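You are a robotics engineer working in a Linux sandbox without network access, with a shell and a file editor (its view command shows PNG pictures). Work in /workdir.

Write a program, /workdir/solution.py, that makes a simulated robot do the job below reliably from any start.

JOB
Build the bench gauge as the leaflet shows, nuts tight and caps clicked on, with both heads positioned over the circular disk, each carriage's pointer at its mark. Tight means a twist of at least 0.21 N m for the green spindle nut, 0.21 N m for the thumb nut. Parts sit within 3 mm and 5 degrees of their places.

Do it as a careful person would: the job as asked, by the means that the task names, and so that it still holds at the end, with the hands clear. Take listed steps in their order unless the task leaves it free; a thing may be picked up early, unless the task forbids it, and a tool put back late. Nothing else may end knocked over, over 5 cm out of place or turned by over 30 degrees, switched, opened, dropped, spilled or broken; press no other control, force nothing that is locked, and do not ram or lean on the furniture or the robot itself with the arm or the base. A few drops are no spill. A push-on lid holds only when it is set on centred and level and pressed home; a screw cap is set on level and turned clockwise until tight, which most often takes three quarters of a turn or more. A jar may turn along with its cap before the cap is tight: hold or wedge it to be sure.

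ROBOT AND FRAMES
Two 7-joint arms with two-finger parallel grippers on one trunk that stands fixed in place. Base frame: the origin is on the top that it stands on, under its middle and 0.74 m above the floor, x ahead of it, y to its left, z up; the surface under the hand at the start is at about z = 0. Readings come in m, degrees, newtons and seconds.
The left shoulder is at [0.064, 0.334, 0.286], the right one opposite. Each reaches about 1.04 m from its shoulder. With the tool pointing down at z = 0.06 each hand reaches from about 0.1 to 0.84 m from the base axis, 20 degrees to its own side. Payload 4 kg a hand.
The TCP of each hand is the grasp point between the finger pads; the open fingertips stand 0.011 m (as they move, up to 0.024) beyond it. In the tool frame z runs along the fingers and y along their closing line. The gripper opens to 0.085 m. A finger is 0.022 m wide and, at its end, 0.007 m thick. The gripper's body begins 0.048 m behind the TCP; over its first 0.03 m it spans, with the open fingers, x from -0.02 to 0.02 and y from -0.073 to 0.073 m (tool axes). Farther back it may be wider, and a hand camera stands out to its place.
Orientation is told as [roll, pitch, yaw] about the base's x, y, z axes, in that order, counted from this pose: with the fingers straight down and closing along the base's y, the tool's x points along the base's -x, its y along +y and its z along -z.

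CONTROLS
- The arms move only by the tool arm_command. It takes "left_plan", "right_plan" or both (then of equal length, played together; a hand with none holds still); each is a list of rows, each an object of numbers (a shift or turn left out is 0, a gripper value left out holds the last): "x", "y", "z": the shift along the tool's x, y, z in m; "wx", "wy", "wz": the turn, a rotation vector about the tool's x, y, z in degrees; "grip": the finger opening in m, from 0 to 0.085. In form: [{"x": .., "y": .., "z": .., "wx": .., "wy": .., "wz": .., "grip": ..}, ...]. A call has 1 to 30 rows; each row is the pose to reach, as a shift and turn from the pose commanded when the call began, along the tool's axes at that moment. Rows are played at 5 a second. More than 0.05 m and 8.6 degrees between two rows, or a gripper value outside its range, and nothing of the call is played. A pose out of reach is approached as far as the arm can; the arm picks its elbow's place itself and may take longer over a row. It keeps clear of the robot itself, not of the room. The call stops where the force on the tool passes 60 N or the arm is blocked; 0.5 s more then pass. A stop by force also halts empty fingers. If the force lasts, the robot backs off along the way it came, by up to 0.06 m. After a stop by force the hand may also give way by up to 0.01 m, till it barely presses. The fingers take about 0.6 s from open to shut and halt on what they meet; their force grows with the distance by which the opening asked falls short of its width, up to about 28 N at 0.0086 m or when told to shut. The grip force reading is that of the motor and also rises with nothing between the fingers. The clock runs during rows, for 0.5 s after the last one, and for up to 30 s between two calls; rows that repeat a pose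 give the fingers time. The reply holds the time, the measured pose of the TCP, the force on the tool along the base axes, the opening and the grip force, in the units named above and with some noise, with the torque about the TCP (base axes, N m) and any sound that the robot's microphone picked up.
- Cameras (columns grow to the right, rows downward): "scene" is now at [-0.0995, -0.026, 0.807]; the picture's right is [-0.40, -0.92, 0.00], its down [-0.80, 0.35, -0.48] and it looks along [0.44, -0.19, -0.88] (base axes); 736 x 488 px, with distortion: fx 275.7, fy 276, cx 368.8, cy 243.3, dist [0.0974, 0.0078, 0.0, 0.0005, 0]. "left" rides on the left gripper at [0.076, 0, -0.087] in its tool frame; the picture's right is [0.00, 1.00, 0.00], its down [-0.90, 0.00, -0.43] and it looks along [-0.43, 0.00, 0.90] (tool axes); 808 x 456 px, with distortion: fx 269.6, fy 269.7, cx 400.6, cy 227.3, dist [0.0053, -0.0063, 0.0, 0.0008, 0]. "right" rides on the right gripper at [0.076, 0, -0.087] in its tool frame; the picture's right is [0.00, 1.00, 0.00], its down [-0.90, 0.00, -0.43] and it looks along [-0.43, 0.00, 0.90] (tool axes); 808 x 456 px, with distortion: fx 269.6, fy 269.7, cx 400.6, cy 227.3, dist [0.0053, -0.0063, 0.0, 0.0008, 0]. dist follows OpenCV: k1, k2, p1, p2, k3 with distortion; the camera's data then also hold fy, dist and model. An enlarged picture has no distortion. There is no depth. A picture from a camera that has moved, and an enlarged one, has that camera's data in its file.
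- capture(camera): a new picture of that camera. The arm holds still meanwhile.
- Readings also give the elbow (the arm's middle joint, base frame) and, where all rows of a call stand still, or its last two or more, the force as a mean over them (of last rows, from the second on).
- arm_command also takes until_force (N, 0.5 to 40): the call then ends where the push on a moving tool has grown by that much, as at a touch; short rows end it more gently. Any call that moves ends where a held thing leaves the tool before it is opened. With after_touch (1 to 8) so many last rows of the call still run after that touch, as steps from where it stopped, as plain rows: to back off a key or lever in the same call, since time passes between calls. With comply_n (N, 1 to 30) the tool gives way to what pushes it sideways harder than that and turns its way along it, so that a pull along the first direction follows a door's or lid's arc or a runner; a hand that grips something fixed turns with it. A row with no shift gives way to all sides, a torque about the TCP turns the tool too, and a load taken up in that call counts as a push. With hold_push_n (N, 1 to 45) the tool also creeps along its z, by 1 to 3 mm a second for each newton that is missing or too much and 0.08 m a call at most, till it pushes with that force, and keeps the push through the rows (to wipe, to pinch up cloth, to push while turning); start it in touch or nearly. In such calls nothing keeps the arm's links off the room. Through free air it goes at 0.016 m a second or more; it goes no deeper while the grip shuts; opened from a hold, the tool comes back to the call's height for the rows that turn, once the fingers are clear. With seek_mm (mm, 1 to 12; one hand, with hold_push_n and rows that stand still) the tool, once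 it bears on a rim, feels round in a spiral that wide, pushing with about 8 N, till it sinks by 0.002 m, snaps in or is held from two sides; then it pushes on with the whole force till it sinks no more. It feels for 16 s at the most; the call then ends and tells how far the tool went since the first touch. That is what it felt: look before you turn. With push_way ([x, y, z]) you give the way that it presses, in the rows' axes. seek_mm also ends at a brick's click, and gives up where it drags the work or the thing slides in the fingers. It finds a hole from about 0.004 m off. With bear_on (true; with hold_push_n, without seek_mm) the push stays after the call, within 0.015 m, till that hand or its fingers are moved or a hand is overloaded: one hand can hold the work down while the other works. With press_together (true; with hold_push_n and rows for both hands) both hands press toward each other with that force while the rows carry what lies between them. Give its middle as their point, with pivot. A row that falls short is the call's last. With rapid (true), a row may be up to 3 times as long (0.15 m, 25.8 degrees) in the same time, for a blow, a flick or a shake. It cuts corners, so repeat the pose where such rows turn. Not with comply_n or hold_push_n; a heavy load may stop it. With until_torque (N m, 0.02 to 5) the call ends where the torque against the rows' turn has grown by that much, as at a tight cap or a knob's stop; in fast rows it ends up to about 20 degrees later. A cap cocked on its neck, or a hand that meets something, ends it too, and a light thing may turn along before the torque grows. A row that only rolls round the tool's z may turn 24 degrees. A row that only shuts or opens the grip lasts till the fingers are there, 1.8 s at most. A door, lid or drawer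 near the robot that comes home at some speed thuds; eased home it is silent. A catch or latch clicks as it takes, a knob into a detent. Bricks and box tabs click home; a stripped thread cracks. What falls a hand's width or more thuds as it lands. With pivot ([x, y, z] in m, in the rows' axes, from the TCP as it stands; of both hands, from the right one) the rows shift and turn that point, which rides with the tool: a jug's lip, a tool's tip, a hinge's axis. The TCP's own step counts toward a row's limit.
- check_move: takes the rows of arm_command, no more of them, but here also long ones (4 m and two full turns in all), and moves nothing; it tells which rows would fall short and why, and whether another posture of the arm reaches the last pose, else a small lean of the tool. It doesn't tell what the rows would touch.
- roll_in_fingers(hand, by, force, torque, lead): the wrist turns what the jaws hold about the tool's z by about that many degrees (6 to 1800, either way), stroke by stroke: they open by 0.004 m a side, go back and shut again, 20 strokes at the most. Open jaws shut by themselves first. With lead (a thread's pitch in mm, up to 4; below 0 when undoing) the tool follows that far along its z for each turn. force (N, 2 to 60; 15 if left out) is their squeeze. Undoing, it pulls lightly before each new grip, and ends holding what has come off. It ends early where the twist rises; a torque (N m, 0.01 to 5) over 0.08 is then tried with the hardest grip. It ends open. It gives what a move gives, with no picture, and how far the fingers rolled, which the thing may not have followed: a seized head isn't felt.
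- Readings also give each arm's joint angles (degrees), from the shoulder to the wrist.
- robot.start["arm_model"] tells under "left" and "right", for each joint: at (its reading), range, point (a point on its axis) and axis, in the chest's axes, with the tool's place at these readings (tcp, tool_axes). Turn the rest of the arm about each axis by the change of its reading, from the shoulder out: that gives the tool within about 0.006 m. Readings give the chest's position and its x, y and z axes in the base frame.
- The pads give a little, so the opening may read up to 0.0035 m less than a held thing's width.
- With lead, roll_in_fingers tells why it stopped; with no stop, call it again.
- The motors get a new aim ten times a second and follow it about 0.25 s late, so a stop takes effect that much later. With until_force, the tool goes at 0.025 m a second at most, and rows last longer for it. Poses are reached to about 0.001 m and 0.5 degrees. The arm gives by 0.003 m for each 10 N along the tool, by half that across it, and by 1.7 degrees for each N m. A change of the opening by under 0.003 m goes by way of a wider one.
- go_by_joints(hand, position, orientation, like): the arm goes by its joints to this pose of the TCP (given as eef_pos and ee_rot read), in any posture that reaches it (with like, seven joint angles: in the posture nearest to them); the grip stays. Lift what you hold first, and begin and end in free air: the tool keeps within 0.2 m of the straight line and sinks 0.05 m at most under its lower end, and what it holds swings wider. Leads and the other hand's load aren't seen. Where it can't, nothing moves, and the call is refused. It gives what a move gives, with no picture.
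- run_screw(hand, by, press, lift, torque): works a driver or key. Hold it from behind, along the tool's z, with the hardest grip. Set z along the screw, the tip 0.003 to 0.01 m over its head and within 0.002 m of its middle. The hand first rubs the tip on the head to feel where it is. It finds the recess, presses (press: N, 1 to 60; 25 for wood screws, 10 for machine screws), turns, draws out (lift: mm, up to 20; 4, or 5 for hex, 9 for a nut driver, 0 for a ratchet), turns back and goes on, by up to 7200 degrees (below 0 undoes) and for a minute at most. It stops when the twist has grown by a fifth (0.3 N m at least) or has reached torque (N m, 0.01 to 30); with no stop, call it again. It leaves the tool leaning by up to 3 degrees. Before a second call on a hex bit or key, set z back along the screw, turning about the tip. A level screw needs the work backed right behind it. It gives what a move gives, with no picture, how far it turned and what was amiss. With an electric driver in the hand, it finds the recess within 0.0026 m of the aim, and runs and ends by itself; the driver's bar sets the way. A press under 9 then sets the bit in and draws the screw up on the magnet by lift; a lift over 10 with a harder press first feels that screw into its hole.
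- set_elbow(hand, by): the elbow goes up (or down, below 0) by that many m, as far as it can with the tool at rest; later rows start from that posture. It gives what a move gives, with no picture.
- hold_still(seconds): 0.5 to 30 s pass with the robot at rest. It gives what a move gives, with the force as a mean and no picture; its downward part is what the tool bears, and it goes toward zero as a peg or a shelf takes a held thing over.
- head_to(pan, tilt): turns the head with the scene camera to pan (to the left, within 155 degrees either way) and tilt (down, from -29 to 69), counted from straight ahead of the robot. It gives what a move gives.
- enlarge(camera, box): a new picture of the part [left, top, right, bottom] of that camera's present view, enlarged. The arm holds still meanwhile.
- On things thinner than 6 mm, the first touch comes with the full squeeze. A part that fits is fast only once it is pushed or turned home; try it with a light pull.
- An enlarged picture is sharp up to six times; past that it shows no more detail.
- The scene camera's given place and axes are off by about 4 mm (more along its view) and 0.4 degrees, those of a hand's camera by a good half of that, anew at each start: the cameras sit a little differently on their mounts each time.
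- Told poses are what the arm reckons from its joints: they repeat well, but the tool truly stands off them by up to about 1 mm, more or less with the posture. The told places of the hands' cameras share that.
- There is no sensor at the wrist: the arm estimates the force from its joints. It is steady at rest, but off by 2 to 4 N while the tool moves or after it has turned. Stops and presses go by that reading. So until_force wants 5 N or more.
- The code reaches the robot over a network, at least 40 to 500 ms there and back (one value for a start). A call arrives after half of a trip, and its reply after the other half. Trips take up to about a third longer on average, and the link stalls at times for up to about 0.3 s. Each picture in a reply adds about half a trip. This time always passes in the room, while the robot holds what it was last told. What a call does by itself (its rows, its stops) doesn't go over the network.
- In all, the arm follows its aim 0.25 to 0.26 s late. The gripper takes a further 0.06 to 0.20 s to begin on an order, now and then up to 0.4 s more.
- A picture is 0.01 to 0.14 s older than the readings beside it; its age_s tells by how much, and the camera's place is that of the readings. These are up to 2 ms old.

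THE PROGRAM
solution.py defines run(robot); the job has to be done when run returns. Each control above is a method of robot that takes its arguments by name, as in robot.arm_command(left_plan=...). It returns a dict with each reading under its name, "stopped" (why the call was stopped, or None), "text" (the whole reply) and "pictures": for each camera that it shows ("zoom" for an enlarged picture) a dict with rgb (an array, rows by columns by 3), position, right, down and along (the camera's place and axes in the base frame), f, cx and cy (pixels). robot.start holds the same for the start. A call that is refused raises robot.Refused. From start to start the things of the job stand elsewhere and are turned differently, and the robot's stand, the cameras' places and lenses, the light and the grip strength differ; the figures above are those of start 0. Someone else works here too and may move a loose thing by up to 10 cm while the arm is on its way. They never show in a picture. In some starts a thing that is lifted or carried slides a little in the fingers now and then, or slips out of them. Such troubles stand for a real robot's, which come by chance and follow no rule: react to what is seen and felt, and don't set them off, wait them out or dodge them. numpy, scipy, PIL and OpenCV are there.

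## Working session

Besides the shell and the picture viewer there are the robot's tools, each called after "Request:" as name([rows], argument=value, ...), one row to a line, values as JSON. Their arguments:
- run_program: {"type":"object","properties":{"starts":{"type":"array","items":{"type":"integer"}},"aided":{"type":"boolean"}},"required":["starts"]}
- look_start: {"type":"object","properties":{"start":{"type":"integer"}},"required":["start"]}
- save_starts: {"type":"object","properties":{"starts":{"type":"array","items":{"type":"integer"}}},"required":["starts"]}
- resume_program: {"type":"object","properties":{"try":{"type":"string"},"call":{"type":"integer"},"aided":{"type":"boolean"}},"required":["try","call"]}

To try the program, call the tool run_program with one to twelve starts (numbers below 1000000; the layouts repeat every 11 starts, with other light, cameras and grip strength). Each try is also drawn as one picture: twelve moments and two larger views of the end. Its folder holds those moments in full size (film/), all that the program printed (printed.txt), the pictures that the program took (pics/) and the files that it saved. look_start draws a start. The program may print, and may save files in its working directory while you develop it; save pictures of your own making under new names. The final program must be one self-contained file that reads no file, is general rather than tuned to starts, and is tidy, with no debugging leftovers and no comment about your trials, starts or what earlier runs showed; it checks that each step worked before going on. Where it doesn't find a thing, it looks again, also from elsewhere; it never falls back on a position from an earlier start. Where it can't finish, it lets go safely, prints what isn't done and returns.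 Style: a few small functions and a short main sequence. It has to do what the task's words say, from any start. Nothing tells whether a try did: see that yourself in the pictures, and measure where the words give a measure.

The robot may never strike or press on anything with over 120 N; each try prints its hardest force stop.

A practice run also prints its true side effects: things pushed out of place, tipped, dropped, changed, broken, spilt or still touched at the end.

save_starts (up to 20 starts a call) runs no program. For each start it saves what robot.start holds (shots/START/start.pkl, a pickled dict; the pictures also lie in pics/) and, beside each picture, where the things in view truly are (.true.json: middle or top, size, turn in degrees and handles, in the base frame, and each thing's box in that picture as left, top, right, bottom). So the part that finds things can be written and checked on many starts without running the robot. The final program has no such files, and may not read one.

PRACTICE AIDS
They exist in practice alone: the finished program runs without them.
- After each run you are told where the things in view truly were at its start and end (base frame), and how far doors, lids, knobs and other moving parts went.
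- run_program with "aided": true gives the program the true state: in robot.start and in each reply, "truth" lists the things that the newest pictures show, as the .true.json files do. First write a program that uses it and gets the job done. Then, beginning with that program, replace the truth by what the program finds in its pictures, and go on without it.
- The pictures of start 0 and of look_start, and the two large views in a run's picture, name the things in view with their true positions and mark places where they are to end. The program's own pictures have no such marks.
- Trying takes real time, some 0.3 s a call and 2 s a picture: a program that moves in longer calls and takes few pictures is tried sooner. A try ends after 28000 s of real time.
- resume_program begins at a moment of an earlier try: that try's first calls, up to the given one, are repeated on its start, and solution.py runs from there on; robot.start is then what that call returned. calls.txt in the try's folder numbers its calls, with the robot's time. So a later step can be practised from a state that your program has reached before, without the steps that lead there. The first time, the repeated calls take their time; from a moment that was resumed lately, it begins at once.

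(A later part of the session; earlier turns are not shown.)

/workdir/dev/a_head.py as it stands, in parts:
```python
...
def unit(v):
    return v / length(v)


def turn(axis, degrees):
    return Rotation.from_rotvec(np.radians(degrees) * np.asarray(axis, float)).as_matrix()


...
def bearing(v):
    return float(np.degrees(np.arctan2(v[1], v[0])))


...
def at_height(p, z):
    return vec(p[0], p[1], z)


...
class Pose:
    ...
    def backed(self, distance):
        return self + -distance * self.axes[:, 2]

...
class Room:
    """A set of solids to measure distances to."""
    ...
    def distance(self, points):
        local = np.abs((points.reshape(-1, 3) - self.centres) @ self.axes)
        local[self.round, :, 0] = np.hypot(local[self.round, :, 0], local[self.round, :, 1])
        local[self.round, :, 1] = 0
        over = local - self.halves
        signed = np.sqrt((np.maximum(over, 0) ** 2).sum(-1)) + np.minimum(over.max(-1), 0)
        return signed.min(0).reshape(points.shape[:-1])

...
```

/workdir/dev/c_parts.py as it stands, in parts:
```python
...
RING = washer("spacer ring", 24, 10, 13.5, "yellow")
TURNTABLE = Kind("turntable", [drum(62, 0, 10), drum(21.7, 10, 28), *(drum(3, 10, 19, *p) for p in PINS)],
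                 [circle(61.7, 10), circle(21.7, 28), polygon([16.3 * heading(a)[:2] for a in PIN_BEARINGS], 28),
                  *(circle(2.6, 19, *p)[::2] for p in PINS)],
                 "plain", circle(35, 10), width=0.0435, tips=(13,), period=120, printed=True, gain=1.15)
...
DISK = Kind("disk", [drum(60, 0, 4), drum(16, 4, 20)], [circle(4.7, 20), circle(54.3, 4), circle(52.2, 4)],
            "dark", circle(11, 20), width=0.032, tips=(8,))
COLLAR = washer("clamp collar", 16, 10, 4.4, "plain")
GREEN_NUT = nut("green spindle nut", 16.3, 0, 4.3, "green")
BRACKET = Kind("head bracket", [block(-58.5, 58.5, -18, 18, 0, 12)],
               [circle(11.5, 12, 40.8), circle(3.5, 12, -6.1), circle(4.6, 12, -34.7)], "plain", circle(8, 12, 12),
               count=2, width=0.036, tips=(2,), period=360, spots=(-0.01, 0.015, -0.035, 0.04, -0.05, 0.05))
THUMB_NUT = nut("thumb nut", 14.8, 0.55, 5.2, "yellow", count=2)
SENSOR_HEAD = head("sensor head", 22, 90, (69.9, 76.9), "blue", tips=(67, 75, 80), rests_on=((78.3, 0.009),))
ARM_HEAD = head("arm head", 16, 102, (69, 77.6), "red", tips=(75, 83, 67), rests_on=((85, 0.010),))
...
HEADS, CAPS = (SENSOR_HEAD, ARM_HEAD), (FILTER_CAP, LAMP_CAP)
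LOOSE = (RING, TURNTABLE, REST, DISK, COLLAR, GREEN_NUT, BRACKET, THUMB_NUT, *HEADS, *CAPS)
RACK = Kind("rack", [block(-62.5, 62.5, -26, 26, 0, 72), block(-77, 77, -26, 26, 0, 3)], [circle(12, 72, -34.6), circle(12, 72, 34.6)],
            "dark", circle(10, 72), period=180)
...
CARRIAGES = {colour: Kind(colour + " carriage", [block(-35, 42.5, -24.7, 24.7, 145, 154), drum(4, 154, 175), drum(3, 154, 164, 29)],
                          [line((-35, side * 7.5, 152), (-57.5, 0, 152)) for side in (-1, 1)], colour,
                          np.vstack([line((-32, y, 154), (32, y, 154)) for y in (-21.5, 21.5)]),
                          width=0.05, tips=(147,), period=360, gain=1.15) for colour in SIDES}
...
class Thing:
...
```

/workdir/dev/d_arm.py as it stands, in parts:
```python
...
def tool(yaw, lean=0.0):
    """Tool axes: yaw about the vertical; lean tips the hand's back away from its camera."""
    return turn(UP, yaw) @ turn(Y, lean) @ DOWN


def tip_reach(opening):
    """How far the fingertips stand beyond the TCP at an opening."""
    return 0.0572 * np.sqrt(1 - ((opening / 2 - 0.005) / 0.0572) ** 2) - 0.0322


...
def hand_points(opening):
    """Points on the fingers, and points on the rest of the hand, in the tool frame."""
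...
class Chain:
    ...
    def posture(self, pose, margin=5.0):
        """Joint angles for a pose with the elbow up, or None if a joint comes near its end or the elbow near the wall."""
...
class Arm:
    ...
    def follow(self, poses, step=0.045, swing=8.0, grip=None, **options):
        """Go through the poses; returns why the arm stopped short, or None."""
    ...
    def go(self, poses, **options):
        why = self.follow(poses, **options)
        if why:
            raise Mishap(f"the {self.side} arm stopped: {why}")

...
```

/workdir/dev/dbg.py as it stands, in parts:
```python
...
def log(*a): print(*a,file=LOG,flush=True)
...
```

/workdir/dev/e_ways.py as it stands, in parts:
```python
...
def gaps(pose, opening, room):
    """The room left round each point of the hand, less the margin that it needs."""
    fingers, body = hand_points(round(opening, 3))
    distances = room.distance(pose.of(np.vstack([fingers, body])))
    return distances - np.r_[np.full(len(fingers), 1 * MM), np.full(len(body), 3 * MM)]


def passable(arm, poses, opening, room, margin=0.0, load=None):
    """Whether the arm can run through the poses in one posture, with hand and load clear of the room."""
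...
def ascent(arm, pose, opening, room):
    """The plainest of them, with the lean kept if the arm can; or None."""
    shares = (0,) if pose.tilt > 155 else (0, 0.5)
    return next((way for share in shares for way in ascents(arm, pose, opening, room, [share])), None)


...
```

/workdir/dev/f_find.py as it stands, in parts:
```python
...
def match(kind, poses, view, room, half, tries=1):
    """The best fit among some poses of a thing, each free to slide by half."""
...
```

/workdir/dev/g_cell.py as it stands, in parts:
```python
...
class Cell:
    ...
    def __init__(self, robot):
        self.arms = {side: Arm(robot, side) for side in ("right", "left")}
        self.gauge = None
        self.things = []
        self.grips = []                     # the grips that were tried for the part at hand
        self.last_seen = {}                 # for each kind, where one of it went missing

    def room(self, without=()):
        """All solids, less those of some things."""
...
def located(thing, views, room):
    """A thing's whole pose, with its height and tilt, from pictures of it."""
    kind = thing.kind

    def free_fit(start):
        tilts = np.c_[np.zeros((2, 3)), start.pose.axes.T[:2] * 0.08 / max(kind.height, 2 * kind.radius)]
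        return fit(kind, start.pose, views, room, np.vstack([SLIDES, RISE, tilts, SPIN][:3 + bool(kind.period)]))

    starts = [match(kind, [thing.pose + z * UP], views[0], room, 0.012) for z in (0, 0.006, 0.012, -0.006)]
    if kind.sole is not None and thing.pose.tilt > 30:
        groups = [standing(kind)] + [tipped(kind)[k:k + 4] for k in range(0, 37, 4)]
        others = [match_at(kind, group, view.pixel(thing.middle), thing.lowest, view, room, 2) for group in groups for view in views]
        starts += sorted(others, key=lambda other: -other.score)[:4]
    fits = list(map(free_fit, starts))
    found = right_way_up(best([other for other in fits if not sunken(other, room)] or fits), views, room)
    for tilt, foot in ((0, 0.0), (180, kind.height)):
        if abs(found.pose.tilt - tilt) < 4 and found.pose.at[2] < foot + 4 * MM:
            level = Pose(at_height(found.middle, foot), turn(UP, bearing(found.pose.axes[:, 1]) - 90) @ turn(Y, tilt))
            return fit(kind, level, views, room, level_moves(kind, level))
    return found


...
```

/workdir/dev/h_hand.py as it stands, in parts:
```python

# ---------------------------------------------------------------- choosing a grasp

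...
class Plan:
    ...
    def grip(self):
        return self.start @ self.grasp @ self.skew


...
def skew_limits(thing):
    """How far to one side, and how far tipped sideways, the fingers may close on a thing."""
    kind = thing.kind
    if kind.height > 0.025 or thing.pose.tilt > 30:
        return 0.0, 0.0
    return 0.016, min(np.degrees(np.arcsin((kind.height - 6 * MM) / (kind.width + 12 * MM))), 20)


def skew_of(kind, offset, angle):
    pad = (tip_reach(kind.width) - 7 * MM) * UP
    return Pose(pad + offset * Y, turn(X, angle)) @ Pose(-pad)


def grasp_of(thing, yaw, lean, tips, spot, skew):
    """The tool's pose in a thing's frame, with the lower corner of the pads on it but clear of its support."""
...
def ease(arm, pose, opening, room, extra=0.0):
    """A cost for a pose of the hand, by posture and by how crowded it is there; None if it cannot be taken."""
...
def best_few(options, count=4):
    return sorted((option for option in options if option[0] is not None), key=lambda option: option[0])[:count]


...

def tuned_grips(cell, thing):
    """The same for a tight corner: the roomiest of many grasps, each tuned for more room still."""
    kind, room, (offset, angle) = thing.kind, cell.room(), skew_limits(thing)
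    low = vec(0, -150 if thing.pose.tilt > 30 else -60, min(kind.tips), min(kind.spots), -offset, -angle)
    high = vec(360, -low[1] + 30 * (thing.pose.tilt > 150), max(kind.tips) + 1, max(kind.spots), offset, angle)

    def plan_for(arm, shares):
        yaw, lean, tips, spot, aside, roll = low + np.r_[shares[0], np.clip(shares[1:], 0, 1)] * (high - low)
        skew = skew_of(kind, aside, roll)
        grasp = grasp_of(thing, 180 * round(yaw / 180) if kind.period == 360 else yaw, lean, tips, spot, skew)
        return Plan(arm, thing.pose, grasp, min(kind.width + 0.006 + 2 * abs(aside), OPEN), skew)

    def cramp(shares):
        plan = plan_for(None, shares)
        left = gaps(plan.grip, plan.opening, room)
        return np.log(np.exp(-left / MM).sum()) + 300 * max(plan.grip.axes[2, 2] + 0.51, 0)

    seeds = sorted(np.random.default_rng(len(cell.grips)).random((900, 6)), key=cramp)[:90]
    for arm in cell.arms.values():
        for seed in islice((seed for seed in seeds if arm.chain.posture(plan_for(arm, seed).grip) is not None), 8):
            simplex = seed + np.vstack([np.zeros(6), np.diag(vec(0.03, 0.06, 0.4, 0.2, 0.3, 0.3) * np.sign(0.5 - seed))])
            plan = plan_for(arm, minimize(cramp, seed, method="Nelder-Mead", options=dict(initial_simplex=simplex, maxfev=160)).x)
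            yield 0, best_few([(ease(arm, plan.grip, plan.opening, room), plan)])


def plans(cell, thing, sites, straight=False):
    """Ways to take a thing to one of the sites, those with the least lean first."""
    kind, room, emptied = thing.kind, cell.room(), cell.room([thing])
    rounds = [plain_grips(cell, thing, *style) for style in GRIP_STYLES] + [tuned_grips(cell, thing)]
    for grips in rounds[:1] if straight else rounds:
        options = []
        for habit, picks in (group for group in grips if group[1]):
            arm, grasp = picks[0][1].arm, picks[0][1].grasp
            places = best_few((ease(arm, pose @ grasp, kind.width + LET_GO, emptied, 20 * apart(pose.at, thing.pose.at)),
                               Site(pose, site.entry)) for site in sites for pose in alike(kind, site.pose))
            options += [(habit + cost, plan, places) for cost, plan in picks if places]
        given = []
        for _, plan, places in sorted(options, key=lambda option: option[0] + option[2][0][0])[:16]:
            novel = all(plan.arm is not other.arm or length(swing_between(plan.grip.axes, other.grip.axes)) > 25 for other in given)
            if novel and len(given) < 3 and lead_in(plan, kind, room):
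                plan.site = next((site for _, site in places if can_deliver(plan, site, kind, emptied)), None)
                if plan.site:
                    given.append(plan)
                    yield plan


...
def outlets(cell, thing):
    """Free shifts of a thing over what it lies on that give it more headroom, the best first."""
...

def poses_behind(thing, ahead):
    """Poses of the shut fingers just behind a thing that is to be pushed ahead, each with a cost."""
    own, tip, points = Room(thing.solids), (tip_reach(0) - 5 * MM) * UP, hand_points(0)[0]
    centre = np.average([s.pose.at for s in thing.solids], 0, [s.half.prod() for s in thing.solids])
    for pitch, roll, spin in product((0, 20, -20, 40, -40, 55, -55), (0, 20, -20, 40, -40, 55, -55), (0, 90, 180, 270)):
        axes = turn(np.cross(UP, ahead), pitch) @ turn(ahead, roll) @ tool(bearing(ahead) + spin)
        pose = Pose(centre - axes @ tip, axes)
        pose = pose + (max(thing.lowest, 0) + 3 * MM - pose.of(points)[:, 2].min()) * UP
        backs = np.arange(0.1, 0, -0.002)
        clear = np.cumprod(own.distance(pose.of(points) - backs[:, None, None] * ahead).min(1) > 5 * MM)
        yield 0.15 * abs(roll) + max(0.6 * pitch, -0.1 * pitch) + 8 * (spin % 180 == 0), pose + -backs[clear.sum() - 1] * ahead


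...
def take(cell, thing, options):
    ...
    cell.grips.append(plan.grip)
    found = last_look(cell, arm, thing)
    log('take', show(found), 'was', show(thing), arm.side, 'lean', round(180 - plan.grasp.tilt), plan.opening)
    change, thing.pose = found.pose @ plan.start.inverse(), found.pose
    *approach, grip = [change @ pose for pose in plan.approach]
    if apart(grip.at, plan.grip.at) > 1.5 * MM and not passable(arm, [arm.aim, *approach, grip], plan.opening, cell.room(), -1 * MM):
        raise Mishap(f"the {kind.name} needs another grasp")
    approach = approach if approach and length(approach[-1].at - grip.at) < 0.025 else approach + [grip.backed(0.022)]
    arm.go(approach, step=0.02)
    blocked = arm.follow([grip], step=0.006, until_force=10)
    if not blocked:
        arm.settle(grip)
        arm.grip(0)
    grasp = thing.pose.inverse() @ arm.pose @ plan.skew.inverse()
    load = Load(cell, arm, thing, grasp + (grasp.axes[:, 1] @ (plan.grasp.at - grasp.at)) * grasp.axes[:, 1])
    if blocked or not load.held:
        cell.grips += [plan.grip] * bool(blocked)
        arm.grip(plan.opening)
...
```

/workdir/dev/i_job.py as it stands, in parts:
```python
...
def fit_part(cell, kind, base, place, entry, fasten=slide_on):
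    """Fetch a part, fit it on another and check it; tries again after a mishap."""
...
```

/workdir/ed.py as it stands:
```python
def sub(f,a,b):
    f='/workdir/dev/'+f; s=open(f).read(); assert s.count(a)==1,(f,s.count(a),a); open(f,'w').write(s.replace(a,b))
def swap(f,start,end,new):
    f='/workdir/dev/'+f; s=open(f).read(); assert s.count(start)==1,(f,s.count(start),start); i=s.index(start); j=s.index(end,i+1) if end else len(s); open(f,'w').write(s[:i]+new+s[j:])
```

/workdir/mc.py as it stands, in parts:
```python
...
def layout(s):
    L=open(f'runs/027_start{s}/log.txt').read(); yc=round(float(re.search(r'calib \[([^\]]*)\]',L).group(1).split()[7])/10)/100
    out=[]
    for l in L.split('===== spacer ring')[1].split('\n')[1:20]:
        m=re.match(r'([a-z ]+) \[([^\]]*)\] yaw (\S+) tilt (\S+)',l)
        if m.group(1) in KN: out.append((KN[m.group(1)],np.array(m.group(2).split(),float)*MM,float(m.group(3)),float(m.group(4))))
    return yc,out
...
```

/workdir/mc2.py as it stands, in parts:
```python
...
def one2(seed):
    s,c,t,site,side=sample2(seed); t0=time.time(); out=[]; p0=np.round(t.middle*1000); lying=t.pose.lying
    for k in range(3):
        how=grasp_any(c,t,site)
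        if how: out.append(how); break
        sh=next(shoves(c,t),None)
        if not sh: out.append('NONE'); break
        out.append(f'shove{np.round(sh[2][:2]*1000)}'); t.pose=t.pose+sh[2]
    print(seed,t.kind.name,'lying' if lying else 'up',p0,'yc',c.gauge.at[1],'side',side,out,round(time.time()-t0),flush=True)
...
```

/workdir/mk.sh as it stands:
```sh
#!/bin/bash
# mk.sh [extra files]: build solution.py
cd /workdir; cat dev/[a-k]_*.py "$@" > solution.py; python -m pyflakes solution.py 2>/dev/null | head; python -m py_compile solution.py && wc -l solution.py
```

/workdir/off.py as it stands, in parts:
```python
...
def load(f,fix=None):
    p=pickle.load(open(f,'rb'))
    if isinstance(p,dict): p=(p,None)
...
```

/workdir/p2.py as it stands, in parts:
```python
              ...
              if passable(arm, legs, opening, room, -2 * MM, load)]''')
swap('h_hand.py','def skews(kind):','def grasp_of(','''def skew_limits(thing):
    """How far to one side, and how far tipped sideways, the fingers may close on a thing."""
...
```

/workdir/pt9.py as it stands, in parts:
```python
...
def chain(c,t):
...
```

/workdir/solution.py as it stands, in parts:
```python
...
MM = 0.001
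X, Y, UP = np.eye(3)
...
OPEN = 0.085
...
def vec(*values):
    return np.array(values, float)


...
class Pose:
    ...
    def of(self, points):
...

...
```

```bash
cd /workdir && cat > p4.py <<'E'
exec(open('ed.py').read())
swap('h_hand.py','def tuned_grips(cell, thing):','def plans(','''def roomiest(cell, stance, low, high, count):
    """For each arm, settings between bounds that leave the hand most room; stance tells their pose, opening and cost."""
    room = cell.room()

    def cramp(settings):
        pose, opening, cost = stance(np.clip(settings, low, high))
        left = np.minimum(gaps(pose, opening, room), 0.01)
        return cost + np.log(np.exp(-left / MM).sum()) + 300 * max(pose.axes[2, 2] + 0.51, 0)

    seeds = sorted(cell.chance.uniform(low, high, (110 * count, len(low))), key=cramp)[:11 * count]
    for arm in cell.arms.values():
        for seed in islice((seed for seed in seeds if arm.chain.posture(stance(seed)[0]) is not None), count):
            steps = np.minimum(0.3 * (high - low), 10) * np.sign(high + low - 2 * seed)
            options = dict(initial_simplex=np.vstack([seed, seed + np.diag(steps)]), maxfev=25 * len(low))
            yield arm, np.clip(minimize(cramp, seed, method="Nelder-Mead", options=options).x, low, high)


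def tuned_grips(cell, thing):
    """The same for a tight corner, from grasps that are tuned for room."""
    kind, (offset, angle), most = thing.kind, skew_limits(thing), thing.pose.tilt + 60

    def plan_for(arm, settings):
        yaw, lean, tips, spot, aside, roll = settings
        skew = skew_of(kind, aside, roll)
        grasp = grasp_of(thing, 180 * round(yaw / 180) if kind.period == 360 else yaw, lean, tips, spot, skew)
        return Plan(arm, thing.pose, grasp, min(kind.width + 0.006 + 2 * abs(aside), OPEN), skew)

    def stance(settings):
        plan = plan_for(None, settings)
        return plan.grip, plan.opening, 0

    low = vec(-20, -most, min(kind.tips), min(kind.spots), -offset, -angle)
    high = vec(380, most, max(kind.tips), max(kind.spots), offset, angle)
    for plan in (plan_for(*found) for found in roomiest(cell, stance, low, high, 8)):
        yield 0, best_few([(ease(plan.arm, plan.grip, plan.opening, cell.room()), plan)])


''')
swap('h_hand.py','def poses_behind(','# -------','''def pushing_poses(cell, thing, ahead):
    """For each arm, poses of the shut fingers just behind a thing that is to be pushed ahead, the best first."""
    own, across, points = Room(thing.solids), np.cross(UP, ahead), hand_points(0)[0]
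    centre = np.average([s.pose.at for s in thing.solids], 0, [s.half.prod() for s in thing.solids])
    backs = np.outer(np.arange(-0.09, 0, 0.003), ahead)

    def stance(settings):
        pitch, roll, spin, aside = settings
        axes = turn(across, pitch) @ turn(ahead, roll) @ tool(bearing(ahead) + 90 * round(spin / 90))
        pose = Pose(centre + aside * across, axes).backed(tip_reach(0) - 5 * MM)
        pose = pose + (max(thing.lowest, 0) + 3.5 * MM - pose.of(points)[:, 2].min()) * UP
        left = np.minimum.accumulate(own.distance(pose.of(points) + backs[:, None]).min(1))
        back = np.interp(-4 * MM, -left, backs @ ahead)
        return pose + back * ahead, 0, 0.04 * max(pitch, 0) + 0.008 * abs(roll) + 200 * abs(aside)

    found = roomiest(cell, stance, vec(-58, -58, -44, -0.009), vec(58, 58, 314, 0.009), 3)
    stances = [(arm, *stance(settings)) for arm, settings in found]
    return [option[1:] for option in best_few(((ease(arm, pose, 0, cell.room(), 10 * cost), arm, pose)
                                               for arm, pose, _, cost in stances), 6)]


def shoves(cell, thing):
    """Ways to push a thing toward the open: the arm, its poses from high up to the end, and the thing's shift."""
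    room, emptied, starts = cell.room(), cell.room([thing]), {}
    for shift in outlets(cell, thing):
        angle, stroke = round(bearing(shift)), shift + 4 * MM * unit(shift)
        if angle not in starts:
            starts[angle] = pushing_poses(cell, thing, unit(shift))
        for arm, pose in starts[angle]:
            way = passable(arm, [pose, pose + stroke], 0, emptied) and ascent(arm, pose, 0, room)
            if way and ascent(arm, pose + shift, 0, emptied):
                yield arm, [*way[::-1], pose + stroke], shift
                break


''')
sub('g_cell.py','''        self.last_seen = {}                 # for each kind, where one of it went missing
''','''        self.last_seen = {}                 # for each kind, where one of it went missing
        self.chance = np.random.default_rng(0)
''')
E
python p4.py; sed -i 's/^with get_context.*/with get_context("fork").Pool(2) as P: P.map(one2,eval(sys.argv[1]),1)/' mc2.py; sed -i "s/out.append(f'shove{np.round(sh\[2\]\[:2\]\*1000)}')/out.append(f'shove{np.round(sh[2][:2]*1000)} z{np.round(sh[1][-1].axes[:,2],2)}')/" mc2.py; timeout 570 python mc2.py "[4,9,14,15,16,23,25,26]"
```

```text
9 lamp cap lying [ 413. -115.   11.] yc -0.22 side 0 ['shove[21. 77.] z[-0.29  0.59 -0.75]', 'stop0'] 68
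4 sensor head lying [134.  83.  24.] yc -0.22 side 4 ['NONE'] 76
14 disk rest lying [ 409. -133.    8.] yc -0.27 side 0 ['shove[21. 77.] z[-0.46  0.56 -0.69]', 'stop0'] 127
15 filter cap lying [ 186. -143.   11.] yc -0.17 side 1 ['shove[-16.  58.] z[ 0.77  0.03 -0.63]', 'shove[-57. -57.] z[ 0.6   0.05 -0.8 ]', 'stop1'] 126
16 head bracket up [234. 158.  12.] yc -0.22 side 4 ['shove[ 0. 80.] z[-0.79  0.21 -0.57]', 'direct'] 64
25 thumb nut lying [390. -14.  15.] yc -0.22 side 2 ['shove[77. 21.] z[ 0.45 -0.2  -0.87]', 'stop0'] 61
23 disk rest lying [ 190. -162.    8.] yc -0.22 side 1 ['NONE'] 160
26 disk rest lying [ 190. -101.    8.] yc -0.22 side 1 ['shove[-16.  58.] z[ 0.7   0.24 -0.68]', 'stop2'] 166
```

```bash
cd /workdir && cat dev/t_tumble.py dev/t_drop.py; grep -n "calib\|=====" runs/029_start44/log.txt | cut -c1-200; sed -n '/===== heads/,$p' runs/029_start44/log.txt | grep -v "check\|look" | cut -c1-170 | sed -n '28,75p'
```

```text
def tumble(cell, kind, flip):
    thing = max(cell.all(kind), key=lambda t: t.pose.at[0])
    for tilt in (90, 180)[:1 + flip]:
        taken = None
        for drop in (0.001, 0.005, 0.011):
            taken = taken or take(cell, thing, plans(cell, thing, free_sites(cell, thing, thing.pose.at, tilt, drop)))
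        if not taken: print('cannot tumble', kind.name, tilt); break
        put_down(*taken)
        if tilt == 90 and flip: thing.pose = measure(cell, thing).pose; thing.measured = True; log('lying', show(thing))
    print('tumbled', show(thing))
    cell.lose(thing, thing.pose.at + vec(0.02, 0.01, 0))


def build(cell):
    take_stock(cell)
    yield "spacer ring"
    seed = int(abs(cell.gauge.at[1]) * 1e6)
    for k, kind in enumerate((REST, GREEN_NUT, THUMB_NUT, LAMP_CAP)):
        try:
            tumble(cell, kind, (seed + k) % 3 > 0)
        except Mishap as m:
            print('tumble:', m); continue
        for t in cell.all(kind): t.fitted = True
        for _ in range(5):
            load = None
            try:
                thing = loose(cell, kind)
                load, site = fetch(cell, thing, free_sites(cell, thing, vec(0.4, -0.45, 0))[0])
                print('righted', put_down(load, site), show(thing), N[0])
                break
            except Mishap as m:
                print(m)
                if load: get_rid_of(load)
            except Failed as m:
                print(m); break


def build(cell):
    take_stock(cell)
    yield "spacer ring"
    rng = np.random.default_rng(1)
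    for thing in [t for t in cell.things if t.kind in (REST, COLLAR, GREEN_NUT, THUMB_NUT, *CAPS, BRACKET, RING)]:
        try:
            if thing.pose.at[0] < 0.2: continue
            sites = free_sites(cell, thing, thing.pose.at)
            taken = take(cell, thing, plans(cell, thing, sites))
            if not taken: continue
            load, site = taken
            arm = load.arm
            arm.go([arm.aim + rng.uniform(0.12, 0.24) * UP], step=0.035)
            d = unit(at_height(vec(0.33, np.clip(thing.pose.at[1], -0.6, 0.12), 0) - arm.aim.at, 0) + 0.01 * X) if not -0.45 < thing.pose.at[1] < 0 else Y
            arm.go([arm.aim + -0.05 * d], step=0.035)
            rows = [dict(arm.row(arm.aim + 0.025 * k * d), **({'grip': thing.kind.width + 0.003} if k >= 2 else {})) for k in range(1, 5)]
            arm.play(rows); arm.reaim(); arm.grip(OPEN)
            cell.lose(thing, arm.pose.at)
            try: hunt(cell, thing.kind)
            except Failed as e: print(e); continue
            print('found', show(cell.things[-1]), N[0])
        except Mishap as m:
            print(m)
31:calib [  -0.2595    1.71     -1.6425   -3.7645    5.3458   -1.5331  325.2216 -169.739    39.8403] [ 0.   0.1  0.  -0.1 -0.  -0.1  0.  -0.2 -0.1  0.2 -0.1  0.   0.   0.1  0.  -0.1 -1.1  0.  -0.2  0.
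76:calib [   0.7938   -2.5929   -5.544    -2.7978   -0.6249   -1.7605  324.7674 -169.9002   39.5941] [ 0.1 -0.1  0.1 -0.2  0.   0.   0.2 -0.2 -0.1  0.1 -0.1 -0.1  0.   0.1  0.2 -0.2  0.4  0.3 -0.  -0.
81:===== spacer ring 153.0 510
131:===== turntable 301.5 627
152:===== disk rests 343.7 689
246:===== disk 507.3 906
269:===== clamp collar 549.4 974
290:===== spindle nut 582.6 1024
380:===== carriages 785.9 1339
453:===== brackets 910.5 1467
513:===== thumb nuts 1041.0 1658
701:===== heads 1589.1 2393
short sensor head [ 0.0694  0.6081 -0.5001]
701 r arm_c  t 1674.7 [ 325.5 -128.3  194.1] [-0.3, 0.0, -165.7] F [-0.5, 1.0, 0.9] w 0.052 j3 17.7 j7 -17.2 ex 0.118 tz 0.02 
702 r arm_c  t 1676.1 [ 325.  -128.8  219.3] [-0.3, 0.0, -165.7] F [-1.4, -0.1, -1.0] w 0.052 j3 17.6 j7 -18.3 ex 0.1079 tz -0.2 
703 r arm_c  t 1677.7 [ 324.7 -129.   274.4] [-0.3, 0.0, -165.7] F [-2.5, -1.4, 0.6] w 0.052 j3 17.1 j7 -20.2 ex 0.09 tz 0.0 
confirm sensor head [ 324.4 -128.3  104. ] yaw -165.8 tilt 0.0 s 0.75 [0.1749 0.7635 0.    ]
706 r go_by  t 1682.6 [ 249.7 -211.5  300.3] [-0.2, 14.8, 179.9] F [-1.5, 0.1, 1.1] w 0.052 j3 0.5 j7 -50.8 ex -0.032 tz -0.11 
708 r arm_c  t 1684.7 [ 249.6 -211.9  291.5] [0.1, 15.2, -180.0] F [-0.7, 0.6, 2.1] w 0.0848 j3 -0.1 j7 -51.7 ex -0.0319 tz -0.09 
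base head bracket [ 283.7 -211.3  154. ] yaw 0.1 tilt 0.0 s 0.72 [0.148  0.2473 0.    ]
711 r go_by  t 1692.5 [ 292.7 -611.5  379.8] [0.1, 0.2, 130.1] F [-0.3, 0.7, 0.5] w 0.0848 j3 -0.5 j7 0.5 ex 0.087 tz 0.24 
712 l go_by  t 1696.7 [270.  167.4 299.8] [-0.1, -14.8, -150.0] F [-1.1, -0.5, 1.2] w 0.0848 j3 -18.4 j7 -51.2 ex 0.072 tz 0.02 
714 l arm_c  t 1698.7 [269.2 168.  234.1] [-0.1, -15.0, -150.0] F [-0.8, -0.4, 1.5] w 0.0848 j3 -18.6 j7 -49.8 ex 0.1051 tz -0.11 
717 l arm_c  t 1702.7 [269.6 168.3 299.8] [0.0, -14.9, -150.0] F [-1.6, -1.2, 0.3] w 0.0848 j3 -18.0 j7 -50.8 ex 0.0709 tz -0.1 
718 l go_by  t 1706.9 [180.6 144.6 299.8] [0.0, 14.8, -179.8] F [-0.1, -0.3, -0.2] w 0.0848 j3 -2.7 j7 -80.9 ex 0.034 tz 0.11 
720 l arm_c  t 1708.9 [180.1 144.4 233.7] [0.1, 15.0, 179.8] F [0.4, 0.6, 1.2] w 0.0848 j3 -1.9 j7 -86.5 ex 0.0452 tz -0.08 
measured arm head [228.  144.1   0. ] yaw 0.0 tilt 0.0 s 0.79 was arm head [228.4 144.1   0. ] yaw 0.0 tilt 0.0 s 0.61
723 l arm_c  t 1716.5 [180.3 144.8 299.9] [0.2, 15.0, 179.8] F [1.4, -0.1, 0.0] w 0.0848 j3 -10.4 j7 -76.8 ex 0.013 tz -0.01 
724 l go_by  t 1722.5 [294.5 609.7 379.7] [0.0, 0.2, -130.1] F [1.6, -1.8, 1.1] w 0.0848 j3 3.0 j7 0.7 ex 0.0891 tz 0.05 
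725 r go_by  t 1728.9 [227.7 144.6 300.1] [0.1, -0.1, 179.9] F [0.8, 0.8, -0.8] w 0.0848 j3 -1.6 j7 -71.1 ex 0.1328 tz 0.08 
727 r arm_c  t 1731.5 [227.8 143.5 179. ] [0.1, -0.1, 179.8] F [-0.6, 0.9, 0.2] w 0.0461 j3 -1.9 j7 -71.4 ex 0.146 tz 0.03 
take arm head [227.8 144.3   0. ] yaw -180.0 tilt 0.0 s 0.75 was arm head [228.  144.1   0. ] yaw -180.0 tilt 0.0 s 0.61 right lean 0 0.046
731 r arm_c  t 1737.2 [227.8 144.1 120.9] [0.1, -0.1, 179.8] F [-0.8, -1.0, -0.5] w 0.0461 j3 -1.7 j7 -71.5 ex 0.1548 tz -0.03 
732 r arm_c {'until_force': 10} t 1739.0 [227.8 144.6  99.3] [-0.3, 0.0, -179.7] F [-0.8, 1.8, 2.6] w 0.0461 j3 -1.8 j7 -71.2 ex 0.1588 tz 0.07 
733 r arm_c  t 1741.1 [227.8 144.5  99.3] [-0.3, 0.0, -179.7] F [-1.3, 1.2, 2.8] w 0.032 j3 -1.8 j7 -71.1 ex 0.1592 tz 0.05 
735 r arm_c  t 1745.8 [228.5 145.2 269.8] [-1.1, 0.3, -179.7] F [-1.9, 0.3, 3.2] w 0.0 j3 -2.2 j7 -70.8 ex 0.135 tz -0.09 ['stopped in row 9 (right hand): the held thing 
## the right arm stopped: stopped in row 9 (right hand): the held thing left the tool; the commanded pose is now the measured one
736 r arm_c  t 1747.3 [228.2 144.5 265.2] [-0.7, 0.2, -179.7] F [-1.1, 0.7, 3.5] w 0.04 j3 -2.2 j7 -70.8 ex 0.1359 tz 0.12 
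737 r arm_c  t 1749.7 [ 254.2 -195.6  290.4] [0.4, 15.0, 149.8] F [-2.5, 0.6, 3.6] w 0.0851 j3 5.4 j7 -91.8 ex 0.027 tz 0.13 
base head bracket [ 283.9 -211.2  154. ] yaw 0.1 tilt 0.0 s 0.66 [0.2297 0.0814 0.    ]
740 r go_by  t 1758.5 [ 292.9 -611.3  380.3] [0.3, 0.0, 130.0] F [-1.1, 1.7, 2.2] w 0.0851 j3 0.5 j7 0.4 ex 0.089 tz 0.06 
741 l go_by  t 1763.7 [258.5 207.  299.8] [0.1, 14.8, 89.9] F [-1.1, 0.4, 1.2] w 0.0848 j3 -1.3 j7 83.6 ex -0.033 tz -0.08 
743 l arm_c  t 1765.7 [229.  213.7 250.8] [0.1, 14.8, 90.0] F [-0.4, -0.5, 1.8] w 0.0848 j3 -1.0 j7 86.4 ex -0.044 tz 0.17 
746 l arm_c  t 1771.0 [228.7  79.1 251.1] [-0.2, -14.7, 90.2] F [0.0, 1.1, 0.9] w 0.0848 j3 -29.6 j7 16.4 ex 0.1461 tz -0.25 
749 l arm_c  t 1775.4 [229.3  78.9 300.6] [-0.2, -14.9, 90.1] F [-1.2, -0.3, 1.3] w 0.0848 j3 -29.9 j7 19.1 ex 0.131 tz 0.06 
750 l go_by  t 1777.8 [259.   47.1 300.2] [0.1, -15.1, 119.8] F [-0.8, -0.9, 1.3] w 0.0848 j3 -1.1 j7 3.9 ex 0.136 tz -0.12 
752 l arm_c  t 1780.0 [258.9  46.7 193.5] [0.1, -15.1, 119.8] F [-0.9, -0.8, 1.9] w 0.0848 j3 -1.9 j7 3.1 ex 0.163 tz -0.13 
755 l arm_c  t 1784.0 [258.4  46.9 300.2] [0.1, -15.0, 119.8] F [-1.5, -1.1, -0.1] w 0.0848 j3 -2.7 j7 3.4 ex 0.1379 tz -0.18 
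756 l go_by  t 1789.5 [187.1  88.3 299.7] [-0.2, 14.9, -179.9] F [0.7, -1.5, 0.4] w 0.0848 j3 -4.1 j7 -83.7 ex 0.0519 tz -0.02 
758 l arm_c  t 1791.7 [186.6  88.7 193.9] [0.1, 15.1, 179.8] F [0.7, -0.9, 0.8] w 0.0848 j3 -6.3 j7 -93.5 ex 0.0701 tz 0.13 
measured arm head [233.6 144.3  12.1] yaw -88.2 tilt 87.1 s 0.60 was arm head [234.2 143.2  10. ] yaw -89.4 tilt 85.0 s 0.74
## no grasp was found for the arm head
761 l arm_c  t 1800.2 [186.8  88.4 299.3] [0.3, 15.1, 179.8] F [0.7, 0.1, -1.0] w 0.0848 j3 -6.6 j7 -83.1 ex 0.049 tz 0.1 
762 l go_by  t 1806.9 [294.6 610.6 379.7] [0.0, -0.2, -130.1] F [-1.0, -0.6, 0.7] w 0.0848 j3 4.5 j7 1.1 ex 0.0921 tz -0.12 
763 r go_by  t 1812.4 [ 249.9 -211.2  299.4] [-0.1, 15.1, 179.8] F [-0.1, -1.6, 1.2] w 0.0851 j3 -0.6 j7 -50.7 ex -0.0351 tz 0.12 
765 r arm_c  t 1814.3 [ 250.2 -211.4  292.2] [-0.1, 15.0, 179.8] F [-1.0, -0.1, 1.9] w 0.0851 j3 -0.7 j7 -51.0 ex -0.0329 tz -0.04 
base head bracket [ 283.7 -211.5  154. ] yaw 0.1 tilt 0.0 s 0.70 [-0.1877 -0.246   0.    ]
768 r arm_c  t 1818.7 [275.3  65.6 192.9] [0.5, -14.9, 150.2] F [-1.1, -1.1, 4.0] w 0.0851 j3 -4.2 j7 -74.5 ex 0.192 tz 0.01 
771 r arm_c  t 1822.9 [275.1  65.2 300.3] [0.2, -14.9, 150.3] F [-1.4, -1.1, 1.2] w 0.0851 j3 -3.9 j7 -78.9 ex 0.1651 tz -0.04 
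772 r go_by  t 1825.4 [192.4  65.  299.9] [0.2, 14.9, -150.0] F [-0.9, -0.1, 0.9] w 0.0851 j3 -2.7 j7 -55.5 ex 0.0789 tz -0.07 
```

Request:
save_starts(starts=[35,44])

```text
shots/35: start.pkl, pics/000_scene.true.json, pics/000_right.true.json, pics/000_left.true.json
shots/44: start.pkl, pics/000_scene.true.json, pics/000_right.true.json, pics/000_left.true.json
```

```bash
cd /workdir && sed -n '734,738p' runs/029_start44/calls.txt | cut -c1-160; sed -n '228,232p' runs/029_start35/calls.txt | cut -c1-160; sed -n '82,100p' runs/029_start44/log.txt | cut -c1-120; grep "^confirm" runs/029_start44/log.txt | cut -c1-100; grep "^calib" runs/029_start35/log.txt | cut -c1-110; sed -n '/===== spacer ring/,+19p' runs/029_start35/log.txt | cut -c1-100;  grep "^confirm" runs/029_start35/log.txt | cut -c1-100
```

```text
734 1743.1 s check_move
735 1745.8 s arm_command
736 1747.3 s arm_command
737 1749.7 s arm_command
738 1751.1 s hold_still
228 495.2 s arm_command
229 496.5 s arm_command
230 498.6 s arm_command
231 499.0 s check_move
232 500.8 s arm_command
red carriage [ 251.3 -305.3    0. ] yaw -0.1 tilt 0.0 s 0.83
blue carriage [251.7 -37.4   0. ] yaw 0.5 tilt 0.0 s 0.62
thumb nut [453.3 233.6  -0. ] yaw 0.0 tilt 0.0 s 0.83
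green spindle nut [ 462.6 -133.4   -0. ] yaw 0.0 tilt 0.0 s 0.81
head bracket [ 253.5 -649.     0. ] yaw -39.2 tilt 0.0 s 0.81
spacer ring [ 481.5 -211.7    0. ] yaw 0.0 tilt 0.0 s 0.80
thumb nut [286.4 134.3  -0. ] yaw 0.0 tilt 0.0 s 0.79
disk rest [ 502.4 -307.4    0. ] yaw 0.0 tilt 0.0 s 0.76
disk rest [ 249.2 -441.4    0. ] yaw 0.0 tilt 0.0 s 0.74
filter cap [445.9 -81.4   0. ] yaw 0.0 tilt 0.0 s 0.73
disk [389.1 133.3   0. ] yaw 0.0 tilt 0.0 s 0.72
disk rest [ 275.5 -390.4    0. ] yaw 0.0 tilt 0.0 s 0.71
turntable [ 432.5 -515.4    0. ] yaw 84.3 tilt 0.0 s 0.69
lamp cap [ 454.  -285.5    0. ] yaw 0.0 tilt 0.0 s 0.68
clamp collar [481.9 -27.4   0. ] yaw 0.0 tilt 0.0 s 0.68
sensor head [212.3 248.7   0. ] yaw 0.0 tilt 0.0 s 0.68
head bracket [ 141.1 -438.4    0. ] yaw -1.3 tilt 0.0 s 0.68
rack [182.5 155.6   0. ] yaw 88.7 tilt 0.0 s 0.62
arm head [228.4 144.1   0. ] yaw 0.0 tilt 0.0 s 0.61
confirm spacer ring [ 323.5 -169.9   40. ] yaw -150.1 tilt 0.0 s 0.68 [-1.7199 -0.1956  0.    ]
confirm2 spacer ring [ 323.7 -169.7   40.6] yaw -150.1 tilt 0.6 s 0.64 [-1.567   0.0651  0.628 ]
confirm turntable [ 325.9 -169.5   50. ] yaw -178.8 tilt 0.0 s 0.63 [0.7207 0.1901 0.    ]
confirm disk rest [ 276.5 -170.    60. ] yaw -179.0 tilt 0.0 s 0.83 [-0.8914  0.3972  0.    ]
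confirm disk rest [ 349.6 -211.3   60. ] yaw 134.5 tilt 0.0 s 0.80 [0.0396 0.1199 0.    ]
confirm disk rest [ 348.8 -126.9   60. ] yaw -134.2 tilt 0.0 s 0.82 [-0.6592 -0.7306  0.    ]
confirm disk [ 325.5 -169.3   78. ] yaw -150.1 tilt 0.0 s 0.73 [0.2448 0.4097 0.    ]
confirm clamp collar [ 325.6 -169.6   98. ] yaw -150.1 tilt 0.0 s 0.64 [0.4041 0.17   0.    ]
confirm green spindle nut [ 325.2 -169.4  108. ] yaw -150.1 tilt 0.0 s 0.68 [-0.067   0.3828  0.    
confirm head bracket [ 283.8 -124.   154. ] yaw -0.7 tilt 0.0 s 0.70 [1.0202 3.9688 0.    ]
confirm2 head bracket [ 283.7 -123.4  154.8] yaw -0.8 tilt 3.1 s 0.70 [0.9661 4.5843 0.8132]
confirm head bracket [ 283.9 -211.8  154. ] yaw 0.0 tilt 0.0 s 0.69 [ 0.904  -0.4068  0.    ]
confirm thumb nut [ 249.3 -122.6  166. ] yaw 164.2 tilt 0.0 s 0.63 [0.4712 0.58   0.    ]
confirm thumb nut [ 248.7 -211.5  166. ] yaw -164.9 tilt 0.0 s 0.58 [-0.0987  0.1038  0.    ]
confirm sensor head [ 324.4 -128.3  104. ] yaw -165.8 tilt 0.0 s 0.75 [0.1749 0.7635 0.    ]
calib [   0.6454   -1.7529    1.3957   -0.884    -4.4935    1.2298  324.9603 -270.481    39.1081] [-0.  -0.2  
calib [   0.7235   -1.3175    4.3691    2.9235    1.4403    1.4076  324.6422 -270.7933   39.6986] [ 0.  -0.   
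===== spacer ring 130.9 470
blue carriage [ 247.9 -134.6    0. ] yaw -0.0 tilt 0.0 s 0.77
red carriage [ 244.3 -405.8   -0. ] yaw 0.2 tilt 0.0 s 0.52
green spindle nut [ 482.4 -190.3   -0. ] yaw 0.0 tilt 0.0 s 0.86
spacer ring [ 485.  -349.1    0. ] yaw 0.0 tilt 0.0 s 0.81
thumb nut [371.4 142.9  -0. ] yaw 0.0 tilt 0.0 s 0.80
thumb nut [281.1  -0.4  -0. ] yaw 0.0 tilt 0.0 s 0.80
arm head [103.2  68.9   0. ] yaw 0.0 tilt 0.0 s 0.80
head bracket [ 118.2 -606.3    0. ] yaw -70.0 tilt 0.0 s 0.78
disk rest [ 309.8 -531.9    0. ] yaw 0.0 tilt 0.0 s 0.77
sensor head [176.1 169.7   0. ] yaw 0.0 tilt 0.0 s 0.76
clamp collar [ 460.3 -256.7    0. ] yaw 0.0 tilt 0.0 s 0.76
disk [404.6  15.7   0. ] yaw 0.0 tilt 0.0 s 0.75
disk rest [  83.6 -403.9    0. ] yaw 0.0 tilt 0.0 s 0.73
lamp cap [ 460.3 -429.     0. ] yaw 0.0 tilt 0.0 s 0.72
disk rest [ 152.1 -256.5    0. ] yaw 0.0 tilt 0.0 s 0.72
rack [185.9  55.7   0. ] yaw 89.9 tilt 0.0 s 0.71
turntable [ 409.7 -570.5    0. ] yaw 59.1 tilt 0.0 s 0.69
head bracket [ 351.6 -753.2    0. ] yaw -98.8 tilt 0.0 s 0.67
filter cap [ 416.2 -179.7    0. ] yaw 0.0 tilt 0.0 s 0.67
confirm spacer ring [ 323.1 -270.4   40. ] yaw -165.7 tilt 0.0 s 0.63 [-1.8526  0.0524  0.    ]
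confirm2 spacer ring [ 323.9 -270.2   41.5] yaw -165.7 tilt 1.7 s 0.54 [-1.0173  0.2486  1.5442]
confirm turntable [ 324.8 -270.9   50. ] yaw 179.6 tilt 0.0 s 0.62 [-0.1878 -0.4512  0.    ]
confirm disk rest [ 276.3 -271.7   60. ] yaw -179.3 tilt 0.0 s 0.79 [-0.0757 -0.2122  0.    ]
confirm disk rest [ 349.9 -311.9   60. ] yaw -58.3 tilt 0.0 s 0.74 [-0.9924 -0.5732  0.    ]
```

```bash
cd /workdir && cat > mkres.py <<'E'
import sys,re,pickle,numpy as np
run=sys.argv[1]; s=int(run.split('start')[1]); body=sys.stdin.read()
L=open(f'runs/{run}/log.txt').read()
cal=[np.array(m.split(),float)/1000 for m in re.findall(r'calib \[([^\]]*)\]',L)]
st=pickle.load(open(f'shots/{s}/start.pkl','rb'))
lens={k:{q:float(st['pictures'][k][q]) for q in('f','cx','cy')} for k in('left','right')}
first=[]
for l in L.split('===== spacer ring')[1].split('\n')[1:20]:
    m=re.match(r'([a-z ]+) \[([^\]]*)\] yaw (\S+) tilt (\S+)',l); first.append((m[1],[float(v) for v in m[2].split()],float(m[3]),float(m[4])))
open('dev/t_res.py','w').write(f'''
FIRST={first!r}
KN={{k.name:k for k in (*LOOSE,RACK,*CARRIAGES.values())}}
_Cell=Cell
def Cell(robot):
    robot.start.setdefault('pictures',{{}})
    for k,v in {lens!r}.items(): robot.start['pictures'][k]=dict(v,rgb=np.zeros((456,808,3)))
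    robot.start['arm_model']={st['arm_model']!r}
    robot.start['chest position']={list(st['chest position'])!r}
    cell=_Cell(robot); r,l=cell.arms['right'],cell.arms['left']
    r.fix,l.fix=np.array({cal[0][:6].tolist()}),np.array({cal[1][:6].tolist()})
    cell.gauge=Pose(at_height({cal[0][6:].tolist()},0)); l.bias=at_height({cal[1][6:].tolist()},0)-cell.gauge.at; l.aim=l.pose
    return cell
def put(cell,kind,p,yaw=0,fitted=False,tilt=0):
    cell.things.append(Thing(kind,Pose(vec(*p)*MM,turn(UP,yaw)@turn(Y,tilt)),1,fitted)); return cell.things[-1]
def firsts(cell,*kinds):
    return [put(cell,KN[n],p,yaw,'carriage' in n,tilt) for n,p,yaw,tilt in FIRST if KN[n] in kinds]
'''+body)
E
python mkres.py 029_start44 <<'E'
def build(cell):
    firsts(cell,RACK,*CAPS)
    put(cell,CARRIAGES['blue'],(249,-128,0),0,True); put(cell,CARRIAGES['red'],(249,-211.5,0),0,True)
    for k,z in ((RING,40),(TURNTABLE,50),(DISK,78),(COLLAR,98),(GREEN_NUT,108)): put(cell,k,(325.2,-169.7,z),180,True)
    put(cell,BRACKET,(283.8,-128.5,154),0,True); b=put(cell,BRACKET,(283.9,-211.5,154),0,True)
    put(cell,THUMB_NUT,(249,-128,166),0,True); put(cell,THUMB_NUT,(249,-211.5,166),0,True); put(cell,SENSOR_HEAD,(324.4,-128.3,104),0,True)
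    cell.last_seen[ARM_HEAD]=vec(.228,.144,0)
    yield 'heads'
    fit_part(cell,ARM_HEAD,b,(40.8,0,-50),62)
E
python - <<'E'
exec(open('/workdir/ed.py').read())
sub('h_hand.py','''    arm.go(approach, step=0.02)
    blocked = arm.follow([grip], step=0.006, until_force=10)''','''    tight = gaps(grip, plan.opening, cell.room([thing])).min() < 3 * MM and grip.tilt < 155
    arm.go(approach, step=0.02, **({"until_force": 15} if tight else {}))
    blocked = arm.follow([grip], step=0.006, until_force=10)''')
E
./mk.sh dev/dbg.py dev/t_res.py; grep -n "np\.\|array" dev/t_res.py | cut -c1-100 | head
```

```text
2147 solution.py
7:    for k,v in {'left': {'f': 269.6, 'cx': 400.6, 'cy': 227.3}, 'right': {'f': 269.6, 'cx': 400.6,
11:    r.fix,l.fix=np.array([-0.0002595, 0.00171, -0.0016425, -0.0037645, 0.0053457999999999995, -0.
```

Request:
resume_program(try="029_start44", call=736)

```text
start 44: the program ran to its end; ended at 2940 s after 407 calls; force stops 0; side effects: none; picture: runs/031_start44/film.png
truly, at the start (base frame, m): brass spacer ring middle [0.482, -0.213, 0.005], turned 149.0 degrees; small turntable middle [0.433, -0.516, 0.014], turned -126.0 degrees; disk rest middle [0.25, -0.442, 0.009], turned 99.0 degrees; disk rest middle [0.502, -0.308, 0.009], turned -5.0 degrees; disk rest middle [0.276, -0.391, 0.009], turned 25.0 degrees; small circular disk middle [0.389, 0.133, 0.01], turned 87.0 degrees; clamp collar middle [0.482, -0.028, 0.005], turned -81.0 degrees; small arm head middle [0.228, 0.144, 0.055], turned -18.0 degrees; head bracket middle [0.253, -0.649, 0.006], turned 51.0 degrees; small sensor head middle [0.212, 0.248, 0.049], turned 138.0 degrees; green spindle nut middle [0.463, -0.134, 0.008], turned -65.0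 degrees; thumb nut middle [0.286, 0.134, 0.008], turned 56.0 degrees; lamp cap middle [0.454, -0.286, 0.011], turned -76.0 degrees; thumb nut middle [0.453, 0.233, 0.008], turned -12.0 degrees; filter cap middle [0.446, -0.082, 0.011], turned -32.0 degrees; blue carriage middle [0.248, -0.035, 0.148], slid to 0.0 (shut 0.0, open 0.105)
truly, at the end (base frame, m): brass spacer ring middle [0.324, -0.17, 0.045], turned 166.0 degrees; small turntable middle [0.325, -0.17, 0.064], turned -30.0 degrees; disk rest middle [0.349, -0.127, 0.069], turned 171.0 degrees; disk rest middle [0.276, -0.17, 0.069], turned -13.0 degrees; disk rest middle [0.35, -0.212, 0.069], turned 40.0 degrees; small circular disk middle [0.326, -0.17, 0.088], turned 57.0 degrees; clamp collar middle [0.326, -0.17, 0.103], turned -80.0 degrees; head bracket middle [0.283, -0.212, 0.16], turned 90.0 degrees; small arm head middle [0.325, -0.211, 0.159], turned 117.0 degrees; head bracket middle [0.283, -0.129, 0.16], turned 89.0 degrees; small sensor head middle [0.325, -0.129, 0.153], turned 77.0 degrees; green spindle nut middle [0.325, -0.17, 0.115], turned -150.0 degrees; thumb nut middle [0.249, -0.212, 0.173], turned 20.0 degrees; lamp cap middle [0.454, -0.286, 0.011], turned -76.0 degrees; thumb nut middle [0.249, -0.129, 0.173], turned -34.0 degrees; filter cap middle [0.446, -0.082, 0.011], turned -32.0 degrees
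truly, parts that move: blue carriage slides from 0 (shut) to 105 (open) mm: 0 at the start, 0 to 94.2 on the way, 93.7 at the end; red carriage slides from 0 (shut) to 105 (open) mm: 0 at the start, 0 to 94.4 on the way, 93.2 at the end
the right arm stopped: stopped in row 14 (right hand): the held thing left the tool; the commanded pose is now the measured one
the arm head is not in a good grasp yet
the fingers did not get the arm head
The gauge is built.
```

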